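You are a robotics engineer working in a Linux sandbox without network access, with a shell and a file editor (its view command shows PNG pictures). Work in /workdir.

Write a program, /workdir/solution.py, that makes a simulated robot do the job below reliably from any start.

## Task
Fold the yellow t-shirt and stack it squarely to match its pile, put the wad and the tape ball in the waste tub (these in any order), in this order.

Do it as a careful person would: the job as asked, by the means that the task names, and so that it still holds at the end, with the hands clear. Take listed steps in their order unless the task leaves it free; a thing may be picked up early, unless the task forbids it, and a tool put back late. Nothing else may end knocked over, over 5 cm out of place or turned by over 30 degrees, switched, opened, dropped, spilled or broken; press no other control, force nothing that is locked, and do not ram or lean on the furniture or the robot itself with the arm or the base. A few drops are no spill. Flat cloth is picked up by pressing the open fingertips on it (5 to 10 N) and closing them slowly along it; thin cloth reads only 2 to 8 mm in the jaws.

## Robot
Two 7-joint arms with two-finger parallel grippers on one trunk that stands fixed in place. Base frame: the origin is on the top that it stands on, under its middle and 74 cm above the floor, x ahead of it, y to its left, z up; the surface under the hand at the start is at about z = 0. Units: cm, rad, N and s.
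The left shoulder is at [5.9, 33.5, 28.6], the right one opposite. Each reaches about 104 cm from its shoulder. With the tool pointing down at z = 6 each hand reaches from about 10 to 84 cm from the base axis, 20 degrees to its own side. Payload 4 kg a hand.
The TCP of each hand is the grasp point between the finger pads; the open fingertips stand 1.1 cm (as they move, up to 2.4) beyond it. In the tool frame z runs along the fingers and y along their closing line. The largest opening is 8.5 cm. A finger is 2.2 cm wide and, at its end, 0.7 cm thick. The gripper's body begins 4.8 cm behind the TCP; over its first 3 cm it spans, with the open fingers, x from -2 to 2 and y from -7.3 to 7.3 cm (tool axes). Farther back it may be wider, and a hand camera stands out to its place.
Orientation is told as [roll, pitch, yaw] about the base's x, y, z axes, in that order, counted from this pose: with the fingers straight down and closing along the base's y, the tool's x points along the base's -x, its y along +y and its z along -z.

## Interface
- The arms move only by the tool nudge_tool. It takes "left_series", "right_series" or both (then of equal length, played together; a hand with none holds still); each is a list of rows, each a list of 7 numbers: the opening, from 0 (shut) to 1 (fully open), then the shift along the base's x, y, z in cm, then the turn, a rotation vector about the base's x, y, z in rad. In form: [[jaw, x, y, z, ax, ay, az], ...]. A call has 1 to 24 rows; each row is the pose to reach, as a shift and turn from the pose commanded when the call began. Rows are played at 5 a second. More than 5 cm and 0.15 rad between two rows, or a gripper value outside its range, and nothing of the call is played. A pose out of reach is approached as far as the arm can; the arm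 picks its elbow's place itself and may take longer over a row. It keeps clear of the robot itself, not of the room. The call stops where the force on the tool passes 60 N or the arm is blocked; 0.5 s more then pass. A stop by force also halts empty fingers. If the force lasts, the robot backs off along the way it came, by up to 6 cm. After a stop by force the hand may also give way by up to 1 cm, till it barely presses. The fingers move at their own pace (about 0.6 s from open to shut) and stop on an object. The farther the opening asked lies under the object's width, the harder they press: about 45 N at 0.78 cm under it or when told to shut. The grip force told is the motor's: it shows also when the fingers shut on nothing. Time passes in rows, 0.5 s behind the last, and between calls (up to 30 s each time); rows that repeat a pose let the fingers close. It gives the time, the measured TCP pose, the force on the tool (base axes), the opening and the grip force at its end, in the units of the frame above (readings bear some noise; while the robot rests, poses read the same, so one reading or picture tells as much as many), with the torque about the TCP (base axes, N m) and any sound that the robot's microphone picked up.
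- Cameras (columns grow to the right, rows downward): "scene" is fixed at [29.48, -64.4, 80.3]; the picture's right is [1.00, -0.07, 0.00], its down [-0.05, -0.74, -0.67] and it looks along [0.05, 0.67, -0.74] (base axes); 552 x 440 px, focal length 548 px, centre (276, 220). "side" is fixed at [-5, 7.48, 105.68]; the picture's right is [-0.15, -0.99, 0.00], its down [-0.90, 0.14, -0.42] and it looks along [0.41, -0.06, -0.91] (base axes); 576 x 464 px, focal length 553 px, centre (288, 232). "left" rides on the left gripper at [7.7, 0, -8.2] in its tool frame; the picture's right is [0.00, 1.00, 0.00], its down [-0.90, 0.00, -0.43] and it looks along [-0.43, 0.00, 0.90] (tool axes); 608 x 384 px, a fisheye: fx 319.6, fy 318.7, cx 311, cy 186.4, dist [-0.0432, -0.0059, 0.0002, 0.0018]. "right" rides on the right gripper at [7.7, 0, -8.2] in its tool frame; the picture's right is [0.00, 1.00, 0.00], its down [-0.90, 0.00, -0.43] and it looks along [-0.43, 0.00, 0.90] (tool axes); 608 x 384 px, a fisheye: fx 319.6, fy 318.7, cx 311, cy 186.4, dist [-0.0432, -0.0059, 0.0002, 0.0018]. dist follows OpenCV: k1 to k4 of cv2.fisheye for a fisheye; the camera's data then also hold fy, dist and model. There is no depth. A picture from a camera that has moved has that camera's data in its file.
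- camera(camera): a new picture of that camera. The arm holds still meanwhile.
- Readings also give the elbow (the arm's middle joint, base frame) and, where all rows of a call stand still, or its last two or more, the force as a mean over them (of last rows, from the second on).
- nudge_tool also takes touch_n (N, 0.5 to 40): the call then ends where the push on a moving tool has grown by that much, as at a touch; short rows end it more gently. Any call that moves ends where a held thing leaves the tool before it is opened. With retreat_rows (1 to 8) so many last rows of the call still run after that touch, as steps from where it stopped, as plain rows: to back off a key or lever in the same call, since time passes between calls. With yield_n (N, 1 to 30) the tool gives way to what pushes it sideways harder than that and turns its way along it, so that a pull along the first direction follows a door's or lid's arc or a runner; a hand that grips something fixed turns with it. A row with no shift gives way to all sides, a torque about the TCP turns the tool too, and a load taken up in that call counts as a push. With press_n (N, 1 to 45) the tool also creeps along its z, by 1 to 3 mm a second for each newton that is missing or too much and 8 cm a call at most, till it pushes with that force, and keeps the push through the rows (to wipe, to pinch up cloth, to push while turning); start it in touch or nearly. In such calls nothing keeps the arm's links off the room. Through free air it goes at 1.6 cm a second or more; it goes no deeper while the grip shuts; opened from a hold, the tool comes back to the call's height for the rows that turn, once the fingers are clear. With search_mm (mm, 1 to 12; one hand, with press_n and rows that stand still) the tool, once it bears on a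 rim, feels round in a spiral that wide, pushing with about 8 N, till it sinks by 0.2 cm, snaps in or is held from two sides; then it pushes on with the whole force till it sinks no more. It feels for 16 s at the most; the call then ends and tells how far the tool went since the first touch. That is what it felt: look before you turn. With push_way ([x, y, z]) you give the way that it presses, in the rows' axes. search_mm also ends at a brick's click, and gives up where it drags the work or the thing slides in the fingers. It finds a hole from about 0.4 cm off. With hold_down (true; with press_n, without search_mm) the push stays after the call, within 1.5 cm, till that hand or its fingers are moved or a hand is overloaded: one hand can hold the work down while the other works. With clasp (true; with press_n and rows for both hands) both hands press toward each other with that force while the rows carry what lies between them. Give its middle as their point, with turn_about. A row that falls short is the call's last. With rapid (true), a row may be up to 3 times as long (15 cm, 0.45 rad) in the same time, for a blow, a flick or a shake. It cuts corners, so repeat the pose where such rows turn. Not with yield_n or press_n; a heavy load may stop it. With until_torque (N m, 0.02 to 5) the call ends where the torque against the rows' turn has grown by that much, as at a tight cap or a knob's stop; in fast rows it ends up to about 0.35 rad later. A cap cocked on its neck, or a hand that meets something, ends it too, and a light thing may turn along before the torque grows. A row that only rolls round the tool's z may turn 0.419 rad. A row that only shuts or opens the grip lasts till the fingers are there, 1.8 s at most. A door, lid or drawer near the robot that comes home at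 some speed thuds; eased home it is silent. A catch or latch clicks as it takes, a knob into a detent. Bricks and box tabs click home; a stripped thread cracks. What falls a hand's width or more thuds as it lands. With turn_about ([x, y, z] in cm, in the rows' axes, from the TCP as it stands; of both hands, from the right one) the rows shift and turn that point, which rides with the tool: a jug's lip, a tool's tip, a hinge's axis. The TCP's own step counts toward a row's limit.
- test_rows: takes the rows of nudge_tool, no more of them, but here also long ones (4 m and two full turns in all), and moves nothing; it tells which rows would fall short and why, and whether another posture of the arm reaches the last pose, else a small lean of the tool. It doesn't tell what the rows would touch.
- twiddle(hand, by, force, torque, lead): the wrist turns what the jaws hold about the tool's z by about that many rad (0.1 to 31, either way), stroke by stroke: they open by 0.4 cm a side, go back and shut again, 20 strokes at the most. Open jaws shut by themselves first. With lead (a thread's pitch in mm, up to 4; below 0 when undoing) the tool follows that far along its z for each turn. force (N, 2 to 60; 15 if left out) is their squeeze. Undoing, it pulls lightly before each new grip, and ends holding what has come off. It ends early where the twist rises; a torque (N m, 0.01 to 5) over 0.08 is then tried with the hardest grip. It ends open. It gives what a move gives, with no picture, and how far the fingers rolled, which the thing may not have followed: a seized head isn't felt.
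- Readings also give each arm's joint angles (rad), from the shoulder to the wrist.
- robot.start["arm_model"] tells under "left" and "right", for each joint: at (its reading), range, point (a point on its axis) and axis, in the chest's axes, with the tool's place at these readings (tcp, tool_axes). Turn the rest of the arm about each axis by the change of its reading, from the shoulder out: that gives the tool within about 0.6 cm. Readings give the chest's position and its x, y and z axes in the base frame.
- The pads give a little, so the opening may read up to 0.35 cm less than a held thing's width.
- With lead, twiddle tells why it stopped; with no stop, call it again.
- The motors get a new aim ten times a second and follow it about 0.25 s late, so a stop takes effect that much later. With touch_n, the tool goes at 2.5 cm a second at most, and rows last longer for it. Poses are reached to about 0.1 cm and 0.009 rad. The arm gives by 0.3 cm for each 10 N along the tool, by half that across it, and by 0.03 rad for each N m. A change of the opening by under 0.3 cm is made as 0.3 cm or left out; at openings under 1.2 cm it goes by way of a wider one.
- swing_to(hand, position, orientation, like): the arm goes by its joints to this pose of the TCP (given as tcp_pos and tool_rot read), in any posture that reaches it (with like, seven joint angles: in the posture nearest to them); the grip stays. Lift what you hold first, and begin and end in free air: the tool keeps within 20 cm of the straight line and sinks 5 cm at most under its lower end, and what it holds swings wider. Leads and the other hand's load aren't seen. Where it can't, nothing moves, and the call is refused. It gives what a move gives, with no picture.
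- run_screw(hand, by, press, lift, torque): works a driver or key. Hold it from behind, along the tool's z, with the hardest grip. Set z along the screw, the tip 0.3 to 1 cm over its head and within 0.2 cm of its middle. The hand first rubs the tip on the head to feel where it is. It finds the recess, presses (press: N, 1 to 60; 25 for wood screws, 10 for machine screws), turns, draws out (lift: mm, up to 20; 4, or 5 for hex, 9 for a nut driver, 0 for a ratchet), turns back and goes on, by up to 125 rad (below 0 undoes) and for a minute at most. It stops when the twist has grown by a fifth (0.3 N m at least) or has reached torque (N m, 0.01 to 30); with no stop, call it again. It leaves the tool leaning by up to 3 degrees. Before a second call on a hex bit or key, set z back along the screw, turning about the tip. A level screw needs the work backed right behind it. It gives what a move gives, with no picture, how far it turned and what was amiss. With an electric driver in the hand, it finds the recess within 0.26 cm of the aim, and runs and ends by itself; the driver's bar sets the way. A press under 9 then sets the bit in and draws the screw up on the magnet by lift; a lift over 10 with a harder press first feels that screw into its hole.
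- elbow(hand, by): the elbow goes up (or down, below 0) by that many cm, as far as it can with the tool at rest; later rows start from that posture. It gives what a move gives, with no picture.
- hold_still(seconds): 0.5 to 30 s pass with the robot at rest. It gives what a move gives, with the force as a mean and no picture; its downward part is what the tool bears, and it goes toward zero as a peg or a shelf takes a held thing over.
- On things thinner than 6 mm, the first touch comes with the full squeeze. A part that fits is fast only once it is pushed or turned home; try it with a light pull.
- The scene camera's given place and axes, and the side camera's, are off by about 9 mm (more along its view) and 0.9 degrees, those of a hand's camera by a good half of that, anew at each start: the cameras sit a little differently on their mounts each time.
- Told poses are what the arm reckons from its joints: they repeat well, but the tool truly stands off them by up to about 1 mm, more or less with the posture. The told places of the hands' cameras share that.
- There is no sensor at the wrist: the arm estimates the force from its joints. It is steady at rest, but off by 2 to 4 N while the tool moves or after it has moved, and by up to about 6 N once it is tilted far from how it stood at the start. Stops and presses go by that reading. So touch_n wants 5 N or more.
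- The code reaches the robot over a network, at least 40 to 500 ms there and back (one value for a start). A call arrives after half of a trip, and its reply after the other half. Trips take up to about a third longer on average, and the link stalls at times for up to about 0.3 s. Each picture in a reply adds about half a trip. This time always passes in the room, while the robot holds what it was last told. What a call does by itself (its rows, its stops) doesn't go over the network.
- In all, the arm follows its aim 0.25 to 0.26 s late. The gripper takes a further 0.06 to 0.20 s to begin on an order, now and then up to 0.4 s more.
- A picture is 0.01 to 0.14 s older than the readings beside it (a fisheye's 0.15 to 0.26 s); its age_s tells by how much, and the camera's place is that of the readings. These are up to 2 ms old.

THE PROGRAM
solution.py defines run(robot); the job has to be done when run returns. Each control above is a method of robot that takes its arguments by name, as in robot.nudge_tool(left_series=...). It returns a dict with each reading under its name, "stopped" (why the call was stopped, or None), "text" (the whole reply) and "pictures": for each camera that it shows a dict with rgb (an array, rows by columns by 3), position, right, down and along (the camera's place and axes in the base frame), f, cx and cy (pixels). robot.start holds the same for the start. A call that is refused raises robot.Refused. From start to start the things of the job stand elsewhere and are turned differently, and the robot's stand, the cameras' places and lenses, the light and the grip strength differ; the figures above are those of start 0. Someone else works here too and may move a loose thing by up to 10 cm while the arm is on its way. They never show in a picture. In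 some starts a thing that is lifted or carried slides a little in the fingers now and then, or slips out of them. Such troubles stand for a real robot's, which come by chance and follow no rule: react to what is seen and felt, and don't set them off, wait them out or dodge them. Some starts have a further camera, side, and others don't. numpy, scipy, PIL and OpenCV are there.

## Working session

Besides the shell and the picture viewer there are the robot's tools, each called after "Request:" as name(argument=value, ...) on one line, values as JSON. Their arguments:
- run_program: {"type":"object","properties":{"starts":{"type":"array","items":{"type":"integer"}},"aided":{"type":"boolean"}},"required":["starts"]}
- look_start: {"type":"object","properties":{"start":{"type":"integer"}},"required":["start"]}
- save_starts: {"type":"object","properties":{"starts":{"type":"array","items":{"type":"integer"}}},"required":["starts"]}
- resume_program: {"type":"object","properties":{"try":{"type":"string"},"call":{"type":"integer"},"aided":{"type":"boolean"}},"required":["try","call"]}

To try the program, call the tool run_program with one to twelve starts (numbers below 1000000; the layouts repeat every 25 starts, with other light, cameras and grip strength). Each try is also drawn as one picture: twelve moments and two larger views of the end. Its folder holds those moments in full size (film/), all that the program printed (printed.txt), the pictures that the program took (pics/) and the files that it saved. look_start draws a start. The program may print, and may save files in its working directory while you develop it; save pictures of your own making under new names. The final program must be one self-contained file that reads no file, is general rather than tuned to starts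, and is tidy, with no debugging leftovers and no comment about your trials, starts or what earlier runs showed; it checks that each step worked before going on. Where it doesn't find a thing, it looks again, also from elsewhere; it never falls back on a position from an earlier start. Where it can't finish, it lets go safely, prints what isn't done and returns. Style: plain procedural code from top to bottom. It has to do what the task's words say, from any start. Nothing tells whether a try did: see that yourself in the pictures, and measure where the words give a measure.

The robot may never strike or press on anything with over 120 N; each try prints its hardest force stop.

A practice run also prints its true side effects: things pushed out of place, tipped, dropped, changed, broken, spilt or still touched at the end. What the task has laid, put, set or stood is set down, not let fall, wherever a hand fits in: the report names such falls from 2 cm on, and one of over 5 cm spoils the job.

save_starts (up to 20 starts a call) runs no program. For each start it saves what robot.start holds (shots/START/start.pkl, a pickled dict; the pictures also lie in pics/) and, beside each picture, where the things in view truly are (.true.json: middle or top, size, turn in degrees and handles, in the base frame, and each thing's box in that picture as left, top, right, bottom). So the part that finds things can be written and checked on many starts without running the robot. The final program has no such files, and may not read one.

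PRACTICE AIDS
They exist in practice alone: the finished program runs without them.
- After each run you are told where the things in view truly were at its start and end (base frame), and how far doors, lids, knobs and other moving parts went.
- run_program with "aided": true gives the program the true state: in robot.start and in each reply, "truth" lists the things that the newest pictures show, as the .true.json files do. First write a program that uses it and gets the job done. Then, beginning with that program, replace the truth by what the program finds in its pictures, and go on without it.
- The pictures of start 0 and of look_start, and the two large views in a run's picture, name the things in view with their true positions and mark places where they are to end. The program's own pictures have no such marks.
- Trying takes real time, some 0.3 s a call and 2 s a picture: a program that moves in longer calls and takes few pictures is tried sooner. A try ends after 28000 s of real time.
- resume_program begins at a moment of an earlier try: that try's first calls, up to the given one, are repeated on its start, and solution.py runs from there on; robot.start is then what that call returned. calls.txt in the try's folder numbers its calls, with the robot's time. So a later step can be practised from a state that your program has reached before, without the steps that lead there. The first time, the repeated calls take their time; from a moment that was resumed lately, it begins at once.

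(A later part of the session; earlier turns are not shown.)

View /workdir/v/a.png

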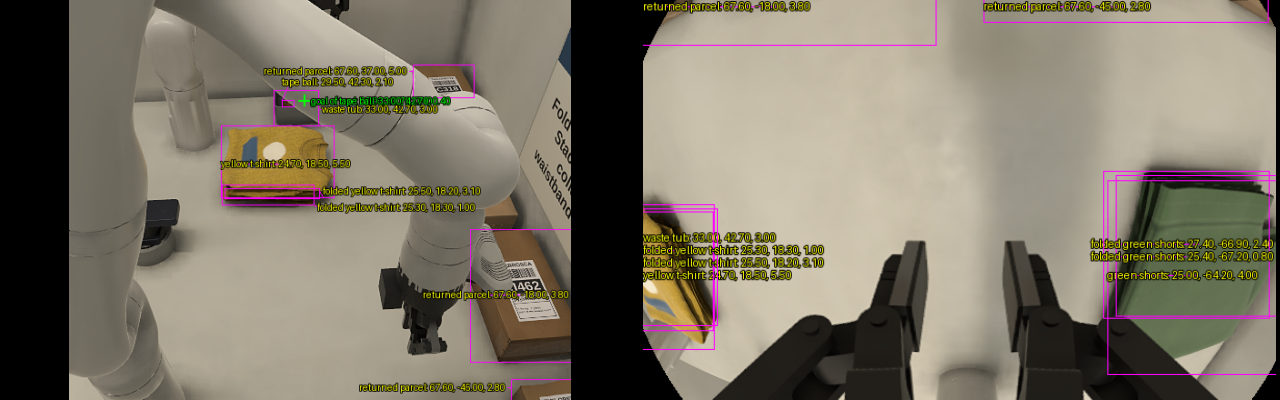

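```bash
cd /workdir && wc -l p1.py p2.py p3.py p4.py && cat p1.py
```

```text
  441 p1.py
  187 p2.py
  202 p3.py
  365 p4.py
 1195 total
"""Fold the yellow t-shirt, stack it on its pile, then put the wad and the tape ball in the tub.

The shirt is lifted by its cuffs, laid out, lifted again by its hem and laid face down. Its
sides are folded in and its hem is folded up. The packet is then turned over onto the pile and
drawn square. Everything is found in the pictures of the hand cameras. Lengths are in cm.

A hand's pose is [x, y, z, yaw, lean_x, lean_y, jaw]: the place of its fingertips, its turn about
the vertical, the angle by which the fingers point away from straight down, and their opening.
A frame is [x, y, heading]; a point of the shirt is (from the collar down, to the left).
"""
import itertools

import cv2
import numpy as np
from scipy import ndimage
from scipy.optimize import least_squares
from scipy.spatial.distance import cdist
from scipy.spatial.transform import Rotation

HANDS = ("left", "right")
OTHER = {"left": "right", "right": "left"}
SIDE = {"left": 1, "right": -1}
QUARTER = np.pi / 2
UP = np.array([0.0, 0.0, 1.0])
FINGERS_DOWN = np.diag([-1.0, 1.0, -1.0])
UPPER_ARM, FOREARM, HAND, FINGERTIP = 42.1, 31.4, 33.4, 2.4
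CAMERA = np.array([7.7, 0.0, -10.6])

# Balls [x, y, z, radius] that enclose the hand (tool axes, from the fingertips) and the mast.
HAND_BALLS = np.array([[0, 0, -2, 1.5], [0, 4.5, -8, 2.4], [0, -4.5, -8, 2.4], [7.7, 0, -12, 3],
                       [-4.5, 0, -15, 2.5], [0, 0, -14, 4.5], [0, 0, -20, 4.8], [0, 0, -27, 4.8]])
MAST_BALLS = np.vstack([[0, 0, 5, 5], np.linspace([0.5, 0, 10, 3], [-16, 0, 74, 3], 12)])

# Pictures are flattened onto this grid of the bench top.
PER_CM = 6
CORNER = np.array([-20.0, -70.0])
GRID = CORNER + np.dstack(np.meshgrid(np.arange(110 * PER_CM), np.arange(160 * PER_CM))) / PER_CM

# The things of the job.
SHIRT_LENGTH, SHIRT_WIDTH, CUFF_SPAN = 43.5, 31.5, 46.0
SLEEVE_LEVEL, PATCH_LEVEL = 10.0, 17.4
TUB_SIZE, TUB_HEIGHT = np.array([14.4, 11.4]), 6.0
PILE_HEIGHT, PARCEL_HEIGHT = 4.2, 9.0
LITTER = ("wad", "tape ball")
LITTER_RADIUS = 2.2

state = {}


# ---------------------------------------------------------------------------- geometry

def unit(angle):
    return np.array([np.cos(angle), np.sin(angle)])


def heading(vector):
    return np.arctan2(vector[1], vector[0])


def wrap(angle):
    return (angle + np.pi) % (2 * np.pi) - np.pi


def norm(vectors):
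    return np.linalg.norm(vectors, axis=-1)


def rotation(vector):
    return cv2.Rodrigues(np.array(vector, float))[0]


def rotation_vector(matrix):
    return Rotation.from_matrix(matrix).as_rotvec()


def frame_axes(frame):
    return np.array([unit(frame[2]), unit(frame[2] + QUARTER)])


def on_bench(frame, points):
    return frame[:2] + np.asarray(points, float) @ frame_axes(frame)


def in_frame(frame, points):
    return (np.asarray(points) - frame[:2]) @ frame_axes(frame).T


def moved(frame, along):
    return np.r_[on_bench(frame, [along, 0]), frame[2]]


def frames_between(one, two):
    return np.linspace(one, np.r_[two[:2], one[2] + wrap(two[2] - one[2])], 5)


def at_height(points, z):
    return np.concatenate([points, np.full((*np.shape(points)[:-1], 1), float(z))], -1)


def rectangle(points, about):
    """Frame and size of the smallest rectangle round the points, headed nearest to `about`."""
    centre, size, angle = cv2.minAreaRect(np.float32(points))
    quarters = round(wrap(about - np.radians(angle)) / QUARTER)
    turn = about + wrap(np.radians(angle) + quarters * QUARTER - about)
    return np.array([*centre, turn]), np.array(size[::-1] if quarters % 2 else size)


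def box(frame, size):
    return on_bench(frame, np.array([[1, 1], [-1, 1], [-1, -1], [1, -1]]) * size / 2)


def cheapest(choices):
    return min(choices, key=lambda choice: choice[0])


def require(condition, trouble):
    if not condition:
        raise RuntimeError(trouble)


# ---------------------------------------------------------------------------- arm model

def pose(xy=np.nan, z=np.nan, yaw=np.nan, lean=np.nan, jaw=np.nan):
    """A pose to go to; what is left out stays as it is."""
    return np.array([*np.broadcast_to(xy, 2), z, yaw, *np.broadcast_to(lean, 2), jaw], float)


def tool_axes(q):
    """Columns: toward the hand's camera, along the closing line, along the fingers."""
    return rotation([q[5], -q[4], 0]) @ rotation(q[3] * UP) @ FINGERS_DOWN


def shoulder(hand):
    return state["shoulder"][hand]


def easy_yaw(hand, xy, yaw=None):
    """The middle of the wrist's range at a place, or the turn equal to yaw that is nearest to it."""
    middle = heading(xy - shoulder(hand)[:2]) + SIDE[hand] * np.pi
    return middle if yaw is None else middle + wrap(yaw - middle)


def elbow_and_wrist(hand, q, axes):
    """Where they are in a pose, with the elbow up."""
    wrist = q[:3] - HAND * axes[:, 2]
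    span = norm(wrist - shoulder(hand))
    out = (wrist - shoulder(hand)) / span
    above = (UP - out[2] * out) / max(norm(out[:2]), 1e-6)
    cosine = min((span ** 2 + UPPER_ARM ** 2 - FOREARM ** 2) / (2 * span * UPPER_ARM), 1)
    return shoulder(hand) + UPPER_ARM * (cosine * out + np.sqrt(1 - cosine ** 2) * above), wrist


def upright_joints(hand, q):
    """The joint angles that give a pose with the elbow up."""
    axes = tool_axes(q)
    elbow, wrist = elbow_and_wrist(hand, q, axes)
    azimuth = heading(wrist - shoulder(hand))
    upper, fore = (np.arctan2(link[:2] @ unit(azimuth), link[2])
                   for link in (elbow - shoulder(hand), wrist - elbow))
    forearm = Rotation.from_euler("ZY", [azimuth, fore]).as_matrix()
    twist, bend, roll = Rotation.from_matrix(forearm.T @ axes).as_euler("ZYZ")
    side, rough = SIDE[hand], SIDE[hand] * (easy_yaw(hand, wrist[:2]) - q[3])
    return np.array([-side * azimuth, upper, 0, wrap(fore - upper), side * twist, bend,
                     np.clip(rough + wrap(np.pi + side * roll - rough), -3, 3)])


def chain(hand, joints):
    """Points and directions of the joints' axes, the TCP and the tool's axes at given angles."""
    model = state["robot"].start["arm_model"][hand]
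    turn, shift, points, directions = np.eye(3), state["chest"], [], []
    for point, axis, change in zip(model["point"], model["axis"], joints - np.array(model["at"])):
        points.append(shift + turn @ point)
        directions.append(turn @ axis)
        turn = turn @ rotation(change * np.array(axis))
        shift = points[-1] - turn @ point
    return (np.array(points), np.array(directions), shift + turn @ model["tcp"],
            turn @ np.transpose(model["tool_axes"]))


def follow(hand, joints, q):
    """The joint angles that the arm comes to by its least motion to a nearby pose."""
    axes, free = tool_axes(q), True
    low, high = np.transpose(state["robot"].start["arm_model"][hand]["range"])
    for share in (0.5, 1, 1, 1):
        points, directions, tcp, now = chain(hand, joints)
        jacobian = np.hstack([np.cross(directions, tcp - points) / 100, directions]).T * free
        error = np.r_[(q[:3] - FINGERTIP * axes[:, 2] - tcp) / 100, rotation_vector(axes @ now.T)]
        joints = np.clip(joints + share * np.linalg.pinv(jacobian, 0.005) @ error, low, high)
        free = (joints > low) & (joints < high)
    return joints


def arm_balls(hand, q, elbow=None):
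    """Balls round the hand (8), the forearm (5), the upper arm (5) and the arm's post (4)."""
    axes = tool_axes(q)
    upright, wrist = elbow_and_wrist(hand, q, axes)
    joints = np.array([wrist, upright if elbow is None else elbow, shoulder(hand),
                       shoulder(hand) * [1, 1, 0]])
    stations = np.r_[0:2:0.2, 2, 2.3, 2.6, 2.9]
    links = np.maximum(1 - abs(stations[:, None] - np.arange(4)), 0) @ joints
    return np.vstack([np.c_[q[:3] + HAND_BALLS[:, :3] @ axes.T, HAND_BALLS[:, 3]],
                      at_height(links, 5.2)])


def overlap(balls, others):
    """How deep each ball comes into the nearest of the others."""
    return (balls[:, 3:] + others[:, 3] - cdist(balls[:, :3], others[:, :3])).max(1)


def beyond(balls, limits="walls"):
    """How far each ball reaches past the limits, which are lines [normal x, normal y, distance]."""
    return (balls[:, :2] @ state[limits][:, :2].T - state[limits][:, 2]).max(1) + balls[:, 3]


def strain(poses, hands):
    """By how much the poses pass the joints' ranges or come too near the robot and the room."""
    balls = {hand: arm_balls(hand, poses[hand]) for hand in HANDS}
    excess = []
    for hand in hands:
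        q, own = poses[hand], balls[hand]
        wrist, elbow = own[8, :3], own[13, :3]
        span = norm(wrist - shoulder(hand))
        forearm = (wrist - elbow) @ tool_axes(q)
        bend = np.arctan2(norm(forearm[:2]), forearm[2])
        rough = q[3] - easy_yaw(hand, wrist[:2])
        roll = rough + wrap(heading(forearm) - rough)
        sunk = own[1:8, 3] + 1.5 - own[1:8, 2]
        excess += [[26 - span, span - 71, 30 * (bend - 1.93), 20 * (0.3 - bend),
                    15 * (abs(roll) - 2.98), 16 - norm((wrist - shoulder(hand))[:2])],
                   overlap(own[:17], np.vstack([balls[OTHER[hand]], MAST_BALLS])) + 2.5,
                   overlap(own[:8], own[15:]) + 2, beyond(own) + 1.5, beyond(own[13:14]) + 4.5,
                   sunk, 4 * np.minimum(beyond(own[1:8], "parcels") + 1.5, sunk + PARCEL_HEIGHT)]
    return np.maximum(np.concatenate(excess), 0)


def ease(wanted, start=None, others=None):
    """Lean and turn the hands as little as makes their poses reachable; also gives the cost."""
    hands = list(wanted)

    def changed(x):
        return {h: wanted[h] + np.r_[0, 0, 0, d, 0] for h, d in zip(hands, x.reshape(-1, 3))}

    def residuals(x):
        poses = changed(x)
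        # Near the bench it matters most that the two fingertips keep their heights.
        tilts = [np.interp(wanted[h][2], [2, 14], [12, 2])
                 * (tool_axes(poses[h])[2, 1] - tool_axes(wanted[h])[2, 1]) for h in hands]
        return np.r_[x * np.tile([3.5, 2.5, 2.5], len(hands)), tilts,
                     strain({**(others or state["pose"]), **poses}, hands)]

    def solved(guess):
        x = np.ravel(guess)
        fit = least_squares(lambda change: residuals(x + change), 0 * x, x_scale=0.2, ftol=1e-3, max_nfev=25)
        return changed(x + fit.x), fit.cost

    fits = [solved([np.zeros(3) if start is None else start[hand] for hand in hands])]
    if start is None and fits[0][1] > 1.5:
        fits += [solved([sign * guess] * len(hands)) for guess in np.diag([1, 0.5, 0.5]) for sign in (1, -1)]
    return min(fits, key=lambda fit: fit[1])


def effort(ways, every=1):
    """How awkward it is for the hands to take the poses of their ways."""
    return sum(ease(dict(zip(ways, poses)))[1] for poses in list(zip(*ways.values()))[::every])


def joined(stations, period=np.pi):
    """Each hand's way through the stations, turned by as many periods as suits its wrist."""
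    ways = {hand: np.array([poses[hand] for poses in stations]) for hand in stations[0]}
    for hand, way in ways.items():
        way[:, 3] = np.unwrap(way[:, 3])
        lacking = [easy_yaw(hand, q[:2]) - q[3] for q in way]
        way[:, 3] += period * round((max(lacking) + min(lacking)) / 2 / period)
    return ways


def abreast(frame, along, spacing, z, lean=0.0):
    """Shut hands on either side of the frame's axis; a spacing below 0 swaps their sides."""
    poses = {}
    for hand in HANDS:
        inward = frame[2] - np.sign(SIDE[hand] * spacing) * QUARTER
        place = on_bench(frame, [along, SIDE[hand] * spacing / 2])
        poses[hand] = pose(place, z, inward, lean * unit(inward), 0)
    return poses


# ---------------------------------------------------------------------------- moving

def read(hand, name):
    return np.array(state["reading"][f"{hand}_{name}"], float)


def pose_of(hand, joints, tcp, axes, jaw):
    """The pose with this TCP and these axes; the joint angles tell its whole turns."""
    fingers = axes[:, 2]
    lean = unit(heading(fingers)) * np.arccos(min(-fingers[2], 1))
    yaw = heading(-(rotation([-lean[1], lean[0], 0]) @ axes)[:, 0])
    roll = joints[6] + joints[4] * np.cos(joints[5])
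    rough = easy_yaw(hand, (tcp - HAND * fingers)[:2]) - SIDE[hand] * roll
    return np.r_[tcp + FINGERTIP * fingers, rough + wrap(yaw - rough), lean, jaw]


def measured_pose(hand, jaw):
    axes = Rotation.from_euler("xyz", read(hand, "tool_rot")).as_matrix() @ FINGERS_DOWN
    return pose_of(hand, read(hand, "joint angles"), read(hand, "tcp_pos"), axes, jaw)


def swing(hand, q):
    """Turn the arm's joints evenly to a pose with the elbow up; tells whether it got there."""
    if norm((q - state["pose"][hand])[:6]) < 0.2 and abs(read(hand, "joint angles")[2]) < 0.3:
        return True
    robot, axes = state["robot"], tool_axes(q)
    try:
        state["reading"] = robot.swing_to(
            hand=hand, position=(q[:3] - FINGERTIP * axes[:, 2]).tolist(),
            orientation=Rotation.from_matrix(axes @ FINGERS_DOWN).as_euler("xyz").tolist(),
            like=upright_joints(hand, q).tolist())
    except robot.Refused:
        return False
    state["pose"][hand] = measured_pose(hand, state["pose"][hand][6])
    return not state["reading"]["stopped"]


def safe_rows(hand, poses):
    """How many of the poses can be played before the elbow drifts too far, or toward a wall."""
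    joints = read(hand, "joint angles")
    drift = max(abs(joints[2]) + 0.3, 0.9)
    for count, q in enumerate(poses):
        joints = follow(hand, joints, q)
        elbows = [chain(hand, joints)[0][3], elbow_and_wrist(hand, q, tool_axes(q))[0]]
        depth, least = beyond(at_height(elbows, 8.5))
        if depth > max(least + 1.5, 0) or (abs(joints[2]) > drift and q[2] > 8 and count):
            return count
    return len(poses)


def row(start, q):
    before, after = tool_axes(start), tool_axes(q)
    shift = q[:3] - start[:3] - FINGERTIP * (after - before)[:, 2]
    return np.r_[np.clip(q[6] / 8.5, 0, 1), shift, rotation_vector(after @ before.T)]


def play(steps, **options):
    """Send the poses in as few calls as may be; tells whether the last one was reached."""
    hands, start = list(steps[0]), dict(state["pose"])
    while steps:
        batch = steps[:1] + list(itertools.takewhile(
            lambda step: all(norm((step[h] - start[h])[3:6]) < 2.5 for h in hands), steps[1:24]))
        for hand in hands:
            poses = [step[hand] for step in batch]
            aloft = state["pose"][hand][2] > 9
            if safe_rows(hand, poses) < (len(poses) if aloft else 1):
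                state["reading"] = state["robot"].elbow(hand=hand, by=30)
                if aloft:
                    swing(hand, state["pose"][hand])
            batch = batch[:max(safe_rows(hand, poses), 1)]
        series = {f"{h}_series": [row(start[h], step[h]).tolist() for step in batch] for h in hands}
        state["reading"] = state["robot"].nudge_tool(**series, **options)
        start, steps = batch[-1], steps[len(batch):]
        reached = {hand: measured_pose(hand, start[hand][6]) for hand in hands}
        state["pose"].update(reached)
        if state["reading"]["stopped"] or any(norm((reached[h] - start[h])[:3]) > 1.5 for h in hands):
            state["wanted"].update(reached)
            return False
    return True


def move(ways, step=4.5, turn=0.13, **options):
    """Take the hands together through their lists of poses, by at most `step` cm a row."""
    hands = list(ways)
    wanted = {hand: state["wanted"][hand] for hand in hands}
    steps = [{hand: state["pose"][hand] for hand in hands}]
    eased_by = {h: np.clip(steps[0][h] - wanted[h], -1.4, 1.4)[3:6] for h in hands}
    for goals in zip(*ways.values()):
        goal = {h: np.where(np.isnan(q), wanted[h], q) for h, q in zip(hands, goals)}
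        change = {h: goal[h] - wanted[h] for h in hands}
        knots = max(max(norm(d[:3]) / step, norm(d[3:6]) / turn) for d in change.values()) / 1.9
        for share in np.linspace(0, 1, int(knots) + 2)[1:]:
            knot = {h: wanted[h] + share * change[h] for h in hands}
            eased, last = ease(knot, eased_by)[0], steps[-1]
            eased_by = {h: (eased[h] - knot[h])[3:6] for h in hands}
            jumps = [row(last[h], eased[h]) for h in hands]
            rows = max(max(norm(jump[1:4]) / step, norm(jump[4:]) / turn) for jump in jumps)
            steps += [{h: last[h] + part * (eased[h] - last[h]) for h in hands}
                      for part in np.linspace(0, 1, int(rows) + 2)[1:]]
        wanted = goal
    state["wanted"].update(wanted)
    return play(steps[1:], **options)


def resting_pose(hand, outward, roll=0):
    xy = shoulder(hand)[:2] + 38 * unit(SIDE[hand] * outward)
    return pose(xy, 18, easy_yaw(hand, xy) - SIDE[hand] * roll, 0, state["pose"][hand][6])


def out_of_the_way(hand, place):
    """A resting pose in which the arm leaves a place free and the hand has room to turn."""
    choices = []
    for outward in np.radians(np.arange(-40, 71, 10)):
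        q = resting_pose(hand, outward)
        balls = arm_balls(hand, q)[:15]
        needed = np.linspace(place, shoulder(OTHER[hand])[:2], 6)
        distance = min(norm(balls[:, :2] - place).min(), cdist(balls[:, :2], needed).min() + 12, 38)
        choices.append((5 * max(beyond(balls[:1])[0] + 11, 0) - distance + 2 * abs(outward), q))
    return cheapest(choices)[1]


def route_cost(route):
    """How long and how tight a route of swings, each a hand and its pose, is."""
    poses, cost = dict(state["pose"]), 0
    for hand, q in route:
        path = np.linspace(upright_joints(hand, poses[hand]), upright_joints(hand, q), 14)
        cost += 0.2 + 0.3 * np.ptp(path, 0).max()
        for joints in path[1:-1] if np.ptp(path, 0).max() > 0.05 else []:
            poses[hand] = pose_of(hand, joints, *chain(hand, joints)[2:], 0)
            cost += (strain(poses, [hand])[6:] ** 2).sum() + max(11 - poses[hand][2], 0) ** 2
        poses[hand] = q
    return cost


def travel(goals):
    """Bring the hands to their poses, above the things on the bench and clear of each other."""
    low = [hand for hand in HANDS if state["pose"][hand][2] < 13]
    if low:
        move({hand: [pose(z=14)] for hand in low})
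    ends = {**state["pose"], **ease(goals)[0]}
    routes = []
    for first, second in itertools.permutations(HANDS):
        apart = pose(12 * unit(heading(ends[second] - ends[first])), 4, 0, 0, 0)
        waits = [state["pose"][second], out_of_the_way(second, ends[first][:2]),
                 ease({second: ends[second] + apart}, others=ends)[0][second]]
        detours = [ends[first]] + [resting_pose(first, -0.4, upright_joints(first, poses[first])[6])
                                   for poses in (state["pose"], ends)]
        routes += [[(second, wait), (first, detour), (first, ends[first]), (second, ends[second])]
                   for wait, detour in itertools.product(waits, detours)]
    require(any(all(swing(*leg) for leg in route) for route in sorted(routes, key=route_cost)[:6]),
            "a hand cannot get to its place")
    if any(state["pose"][hand][6] != q[6] for hand, q in goals.items()):
        play([{hand: np.r_[state["pose"][hand][:6], q[6]] for hand, q in goals.items()}])
    state["wanted"].update(goals)
```

```bash
cd /workdir && cat p4.py
```

```text
# ---------------------------------------------------------------------------- handling cloth

def holding(hands, least=0.08):
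    return all(read(hand, "width") > least for hand in hands)


def hover(grips, jaw):
    """Bring the open hands over their grips; gives these raised by what a leaning fingertip needs."""
    travel({hand: pose(q[:2], 14, q[3], q[4:6], jaw) for hand, q in grips.items()})
    return {hand: grips[hand] + pose(0, abs(tool_axes(q)[2, 0]), 0, 0, 0)
            for hand, q in ease(grips)[0].items()}


def let_go(hands, away=0):
    """Open the fingers a little and draw them off the cloth."""
    now = state["wanted"]
    move({hand: [pose(jaw=3), pose(now[hand][:2] + away, now[hand][2] + 2), pose(z=now[hand][2] + 10)]
          for hand in hands})


def pinch(ways):
    """Pinch up flat cloth at the start of each way; tells whether every hand has some."""
    grips = hover({hand: way[0] for hand, way in ways.items()}, 3)
    if move({hand: [q + pose(0, z, 0, 0, 3) for z in (3, 0.6)] for hand, q in grips.items()}, touch_n=15):
        play([{hand: np.r_[state["pose"][hand][:6], jaw] for hand in grips} for jaw in (3, 3, 3, 3, 1.5, 0)],
             press_n=7, push_way=[0, 0, -1])
        state["wanted"].update(grips)
        for hand, way in ways.items():
            way[:, 3] += grips[hand][3] - way[0, 3]
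        if holding(grips):
            return True
    let_go(grips)
    return False


def scoop(edges, out, depth, thickness, tilt):
    """One finger holds a folded edge down while the other sweeps under all of its layers."""
    sweep = []
    for jaw in [*np.arange(depth + 1.2, 1.3, -0.5), 0, 0, 0]:
        half = max(jaw, 1) / 2
        drawn_back = 5.7 - np.sqrt(5.7 ** 2 - (half - 0.6) ** 2)
        z = max((half + 0.7) * np.sin(tilt) + 0.05, thickness - half * np.sin(tilt)) - drawn_back
        sweep.append(pose((half * np.cos(tilt) - depth) * out, z, 0, -tilt * out, jaw))
    sweep = [sweep[0] + pose(0, z, 0, 0, 0) for z in (5, 1)] + sweep
    move({hand: q + sweep for hand, q in hover(edges, depth + 1.2).items()})
    if holding(edges, 0.7 * thickness):
        return True
    let_go(edges, 2 * out)
    return False


def carry(ways, away=0):
    """Take held cloth to the end of the ways and let go; tells whether it was held all the way."""
    ahead = {hand: way[1:] for hand, way in ways.items()}
    while all(len(way) for way in ahead.values()) and not move(ahead, step=3):
        passed = sum(norm((way - state["pose"][hand])[:, :3]) for hand, way in ahead.items()).argmin()
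        ahead = {hand: way[passed + 1:] for hand, way in ahead.items()}
    held = holding(ways)
    let_go(ways, away)
    return held


# ---------------------------------------------------------------------------- spreading

def mirrored(points):
    return np.vstack([points, np.array(points)[::-1] * [1, -1]])


def best_place(footprint, stations, work):
    """A frame with room for the footprint, in which `work` gives a low cost."""
    crowded = 0.3 * np.clip(2 - state["room"], 0, 4) ** 2 + 0.0015 * np.maximum(6 - state["room"], 0)
    coarse, origins = crowded[::PER_CM, ::PER_CM] - crowded.max(), GRID[::PER_CM, ::PER_CM].reshape(-1, 1, 2)

    def covered(corners):
        return cv2.fillPoly(np.zeros((121, 121)), [np.int32(60.5 + corners)], 1)

    def cost(frame):
        cells = on_bench(frame, np.argwhere(covered(footprint).T) - 60)
        return sample(crowded, cells).sum() + frame[2] ** 2 + work(frame)

    # How far the hands have to reach at the stations picks one origin for each heading.
    choices = []
    for turned in np.radians(np.arange(-180, 180, 10))[:, None] * UP:
        shape = covered(on_bench(turned, footprint))
        rough = cv2.filter2D(coarse, -1, shape, borderType=cv2.BORDER_CONSTANT).ravel()
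        rough += crowded.max() * shape.sum() + turned[2] ** 2
        for hand, way in joined([abreast(turned, *station) for station in stations]).items():
            own, other = (norm(origins + way[:, :2] - shoulder(h)[:2]) for h in (hand, OTHER[hand]))
            mast = norm(origins + way[:, :2])
            rough += 0.02 * (np.maximum([28 - own, own - 68, 22 - other, 18 - mast], 0) ** 2).sum((0, 2))
        choices.append((rough.min(), turned + np.r_[origins[rough.argmin(), 0], 0]))
    best = cheapest((cost(frame), frame) for _, frame in sorted(choices, key=lambda choice: choice[0])[:9])
    for step in (3, 3, 1.5, 1):
        for change in step * np.diag([1, 1, 0.03]):
            change[:2] -= 22 * change[2] * unit(best[1][2] + QUARTER)
            best = cheapest([best] + [(cost(frame), frame) for frame in best[1] + [change, -change]])
    return best[1]


def lay_out(footprint, stations, ways_to, work):
    """Pick the shirt up and take it to the best place for it."""
    place = best_place(footprint, stations, work)
    ways = ways_to(place)
    if pinch(ways):
        carry(ways)
        state["shirt"] = on_bench(place, footprint)


def find_hem(outline):
    """The shirt's frame as told by two square corners with the straight hem between them, or None."""
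    hems = []
    for right, left in itertools.permutations(square_corners(outline, 7), 2):
        span = left[1] - right[1]
        frame = np.r_[(left[1] + right[1]) / 2, heading(span) - QUARTER]
        askew = norm(right[2][0] - span / norm(span)) + norm(left[2][1] + span / norm(span))
        if abs(norm(span) - SHIRT_WIDTH + 1) < 3 and askew < 0.7:
            frame[:2] = on_bench(frame, [-SHIRT_LENGTH, 0])
            hems.append((right[0] + left[0] + askew, frame, norm(span)))
    return min([(2, None, None)] + hems, key=lambda hem: hem[0])[1:]


def shirt_axis(hem, outline):
    """The frame that runs from the middle of the collar to the middle of the hem."""
    points = in_frame(hem, outline)
    top = points[points[:, 0] < points[:, 0].min() + 3]
    collar = on_bench(hem, [top[:, 0].min(), (top[:, 1].min() + top[:, 1].max()) / 2])
    end = on_bench(hem, [SHIRT_LENGTH, 0])
    return np.r_[end - SHIRT_LENGTH * unit(heading(end - collar)), heading(end - collar)]


def half_width(frame, outline, side, top, bottom):
    """How far the cloth reaches to one side between two levels."""
    level, across = in_frame(frame, outline).T
    return (side * across[(level > top) & (level < bottom)]).max(initial=0)


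def lies_flat(hem, outline):
    frame = shirt_axis(hem, outline)
    widths = np.array([[half_width(frame, outline, side, level - 1, level + 1) for side in (1, -1)]
                       for level in (SLEEVE_LEVEL, 24, 30, 36, 41)]) - SHIRT_WIDTH / 2
    return (abs(in_frame(frame, outline)[:, 0].min()) < 1.8 and abs(wrap(frame[2] - hem[2])) < 0.08
            and widths[0].min() > 0 and abs(widths[1:]).max() < 1.5)


def shake_out(outline):
    """Lift a crumpled shirt by two corners far apart and draw it out so that its hem shows."""
    corners = square_corners(outline, 3)
    pairs = [(one[0] + two[0] - 0.02 * min(norm(one[1] - two[1]), 25), one, two)
             for one, two in itertools.combinations(corners, 2) if norm(one[1] - two[1]) > 16]
    require(pairs, "the shirt shows no corners")
    right, left = sorted((place + 1.3 * legs.sum(0) for _, place, legs in cheapest(pairs)[1:]),
                         key=lambda point: point[1])
    now = np.r_[(left + right) / 2, heading(left - right) - QUARTER]
    lift = [abreast(now, 0, norm(left - right) + more, z) for more, z in ((0, 0), (6, 20))]
    stations = [(42, CUFF_SPAN, 41), (48, CUFF_SPAN, 38), (26, CUFF_SPAN, 28), (14, CUFF_SPAN - 2, 16),
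                (9, 34, 4), (8, 32, 1.5)]
    footprint = mirrored([[6, 19], [16, 19], [36, 17], [47, 15]])

    def ways_to(place):
        across = [abreast(frame, 0, CUFF_SPAN - 8, 40) for frame in frames_between(now, moved(place, 42))[1:-1]]
        return joined(lift + across + [abreast(place, *station) for station in stations])

    def work(place):
        return effort(ways_to(place), 2) + effort(joined([abreast(place, 33, 28, 0)]))

    lay_out(footprint, stations[1::4], ways_to, work)


def lay_by_hem(hem, width):
    """Lift the shirt by the corners of its hem and lay it down, collar first, where it folds well."""
    lift = [abreast(hem, SHIRT_LENGTH - 1, width - 3, 0), abreast(hem, 34, 28, 24)]
    stations = [(1, 28, 46), (1, 28, 42), (37, 28, 5), (42, 28, 1)]
    footprint = mirrored([[0, 6], [4, 13], [13, 20], [19, 16], [SHIRT_LENGTH + 3, 16]])

    def ways_to(place):
        across = [abreast(frame, 1, 28, 46) for frame in frames_between(moved(hem, 36), place)[1:-1]]
        return joined(lift + across + [abreast(place, *station) for station in stations])

    def work(place):
        folds = [(SLEEVE_LEVEL, 18, 10), (SHIRT_LENGTH - 2, 15, 10)]
        stacking = [abreast(place, along, 13, 2, 0.15) for along in (42, 7)]
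        stacking += [abreast(state["pile"][0], 0, 14, 5.5, 0.15)]
        return (effort(ways_to(place), 2) + sum(folding_ways(place, side, folds)[0] for side in (1, -1))
                + effort(joined(stacking, 2 * np.pi)))

    lay_out(footprint, stations[::3] + [(7, 13, 2), (42, 13, 2)], ways_to, work)


def spread_shirt():
    """Get the shirt to lie flat with its back up; gives its frame."""
    for _ in range(8):
        colour, outline = see_shirt()
        hem, width = find_hem(outline)
        if hem is None:
            shake_out(outline)
        elif lies_flat(hem, outline) and not blue_patches(colour, outline):
            return shirt_axis(hem, outline)
        else:
            lay_by_hem(hem, width)
    return require(False, "the shirt does not come to lie flat")


# ---------------------------------------------------------------------------- folding

def folding_ways(frame, side, points):
    """Cost and ways of turning points (level, distance out, fold line) of one side over."""
    places = on_bench(frame, [(level, side * out) for level, out, _ in points])
    hands = min(itertools.permutations(HANDS, len(points)),
                key=lambda order: norm(places - [shoulder(hand)[:2] for hand in order]).sum())
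    choices = []
    for order in (hands, hands[::-1])[:1 + (0 < np.ptp(places[:, 1]) < 12)]:
        stations = [{hand: pose(on_bench(frame, [level, side * (line + (out - line) * np.cos(angle))]),
                                0.8 * (out - line) * np.sin(angle) + np.sqrt(angle / np.pi), frame[2], 0, 0)
                     for hand, (level, out, line) in zip(order, points)} for angle in np.linspace(0, np.pi, 7)]
        choices.append((effort(joined(stations), 6), joined(stations)))
    return cheapest(choices)


def fold_side(frame, side):
    """Fold one side in to the pile's width, by its sleeve and its hem; tells whether both are in."""
    half = state["size"][1] / 2
    for _ in range(4):
        level, across = in_frame(frame, state["shirt"]).T
        sleeve = np.argmax(np.minimum(side * across, 19.5) - 0.4 * abs(level - SLEEVE_LEVEL))
        hem = half_width(frame, state["shirt"], side, SHIRT_LENGTH - 3, SHIRT_LENGTH - 1)
        points = [(level[sleeve], min(side * across[sleeve], 19.5) - 1.5, half + 1),
                  (SHIRT_LENGTH - 2, hem - 1.15, half + 0.4)]
        points = [point for point in points if point[1] > half + 1.2]
        if not points:
            return True
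        ways = folding_ways(frame, side, [(level, out, min(line, out - 2)) for level, out, line in points])[1]
        if pinch(ways):
            carry(ways)
        see_shirt()
    return False


def fold_hem_up(frame):
    """Fold the strip over to the pile's length; gives the packet's frame, or None if it is not neat."""
    size = state["size"]
    for _ in range(3):
        strip, (length, width) = rectangle(state["shirt"], frame[2])
        start, end = length / 2 - 0.9, 2 * size[0] + 4.8 - 1.5 * length
        arc = [(0, 0), (0.13, 7), (0.31, 13), (0.52, 17), (0.72, 13.5), (0.9, 8), (1, 3.5)]
        ways = joined([abreast(strip, start + share * (end - start), width - 5.6, z, 0.2)
                       for share, z in arc], 2 * np.pi)
        if pinch(ways):
            carry(ways)
            state["shirt"] = box(moved(strip, (size[0] - length) / 2), size)
            break
        see_shirt()
    outline = see_shirt(0.8)[1]
    packet, folded = rectangle(outline, frame[2])
    return packet if abs(folded - size).max() < 2.2 and area(outline) > 0.85 * folded.prod() else None


# ---------------------------------------------------------------------------- stacking

def turn_onto_pile(packet):
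    """Lift the packet by its fold and lay it face up on the pile; tells whether it got there."""
    pile = see_pile()[0]
    for _ in range(3):
        packet, (length, width) = rectangle(see_shirt(0.8)[1], packet[2])
        hang = length - 2.8
        lifted, over = moved(packet, length / 2 - 16), moved(pile, length / 2)
        stations = [(lifted, 16, 0), (lifted, 10, 12), (lifted, 3, 21)]
        stations += [(frame, 3, hang + 9) for frame in frames_between(lifted, over)]
        # The loose ends are drawn up over the pile's edge, so that none of them turns under.
        stations += [(over, along, z) for along, z in ((3, hang + 2.5), (-4, hang + 1.5), (7 - hang, 15),
                                                       (3 - hang, 10), (-hang, PILE_HEIGHT + 1.3))]
        ways = joined([abreast(frame, along, width - 4.6, z, 0.15) for frame, along, z in stations], 2 * np.pi)
        if scoop({hand: way[0] for hand, way in ways.items()}, unit(packet[2]), 3.2, 0.8, 0.35):
            return carry(ways, -1.5 * unit(pile[2]))
    return False


def covers_pile():
    """Whether the packet lies face up on the pile, edge on edge."""
    pile, size = state["pile"][0], state["size"]
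    colour, outline = see_cloth(box(pile, size + 6), PILE_HEIGHT + 0.8)
    patches = [in_frame(pile, centre(patch)) for patch in blue_patches(colour, outline)]
    return (len(patches) == 1 and norm(patches[0] - [size[0] / 2 - PATCH_LEVEL, 0]) < 2.2
            and (abs(in_frame(pile, outline)) - size / 2).max() < 2)


def fold_and_stack():
    for _ in range(4):
        frame = spread_shirt()
        packet = fold_hem_up(frame) if fold_side(frame, 1) and fold_side(frame, -1) else None
        if packet is not None and turn_onto_pile(packet):
            if not covers_pile():
                print("Not done: the shirt does not lie squarely on its pile.")
            return
    require(False, "the shirt does not come out neat")


# ---------------------------------------------------------------------------- litter

def lies_in_tub(name):
    tub, view = see_tub()
    colour = flatten(view, 2)[0]
    shows = is_grey(colour) & (colour.mean(2) > 0.55) if name == "wad" else is_brown(colour)
    return bool(outlines(shows & filled(box(tub, TUB_SIZE - 1.5)), 5))


def pick_up(name):
    """Grip the thing with the left hand and lift it; tells whether it is held."""
    place = see_litter(name)
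    forward = state["walls"][1, :2]
    yaw = easy_yaw("left", place, heading(-forward))
    for _ in range(3):
        # The lean keeps the hand's camera off the things along the back of the bench.
        travel({"left": pose(place - 5 * forward, 14, yaw, 0.3 * forward, 8.5),
                "right": out_of_the_way("right", place)})
        before = place
        place = fit_litter(name, [take_view("left")], state["bench"] & (norm(GRID - before) < 14))
        if place is None:
            return False
        state[name] = place
        if norm(place - before) < 2:
            break
    if move({"left": [pose(place - 1.2 * forward, 5.5)]}) and move({"left": [pose(place + 0.3 * forward, 0.7)]}, touch_n=8):
        move({"left": [pose(jaw=0)] * 3})
    move({"left": [pose(z=14)]}, step=3)
    return holding(["left"], 1.5)


def put_in_tub(name):
    """Set the thing down on the tub's floor, in its own half."""
    for _ in range(6):
        if pick_up(name):
            tub = see_tub(jaw=0)[0]
            place = on_bench(tub, [3.2 if name == "wad" else -3.2, 0])
            travel({"left": pose(place, 14, easy_yaw("left", place, tub[2] + np.pi), 0, 0)})
            if holding(["left"], 1.5) and move({"left": [pose(z=7.5)]}):
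                move({"left": [pose(z=1.2)]}, touch_n=8)
                move({"left": [pose(jaw=2 * LITTER_RADIUS + 0.9)] * 3 + [pose(z=14)]}, step=2)
            if lies_in_tub(name):
                return
    require(False, f"the {name} does not get into the tub")


# ---------------------------------------------------------------------------- the job

def begin(robot):
    state.update(robot=robot, reading=robot.start, chest=np.array(robot.start["chest position"]),
                 mount={}, shoulder={}, pose={}, wanted={})
    for hand in HANDS:
        state["mount"][hand] = np.zeros(6)
        state["shoulder"][hand] = state["chest"] + robot.start["arm_model"][hand]["point"][0] * (1 - UP)
        state["pose"][hand] = state["wanted"][hand] = measured_pose(hand, 8.5)
    # Till the bench has been seen, the arms go little farther to the sides than they stand.
    state["walls"] = np.array([[0, side, max(46, side * read(hand, "tcp_pos")[1] + 12,
                                             side * read(hand, "elbow")[1] + 7)] for hand, side in SIDE.items()])
    state["parcels"] = np.array([[1, 0, 55]])


def run(robot):
    begin(robot)
    survey()
    fold_and_stack()
    for name in LITTER:
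        put_in_tub(name)
```

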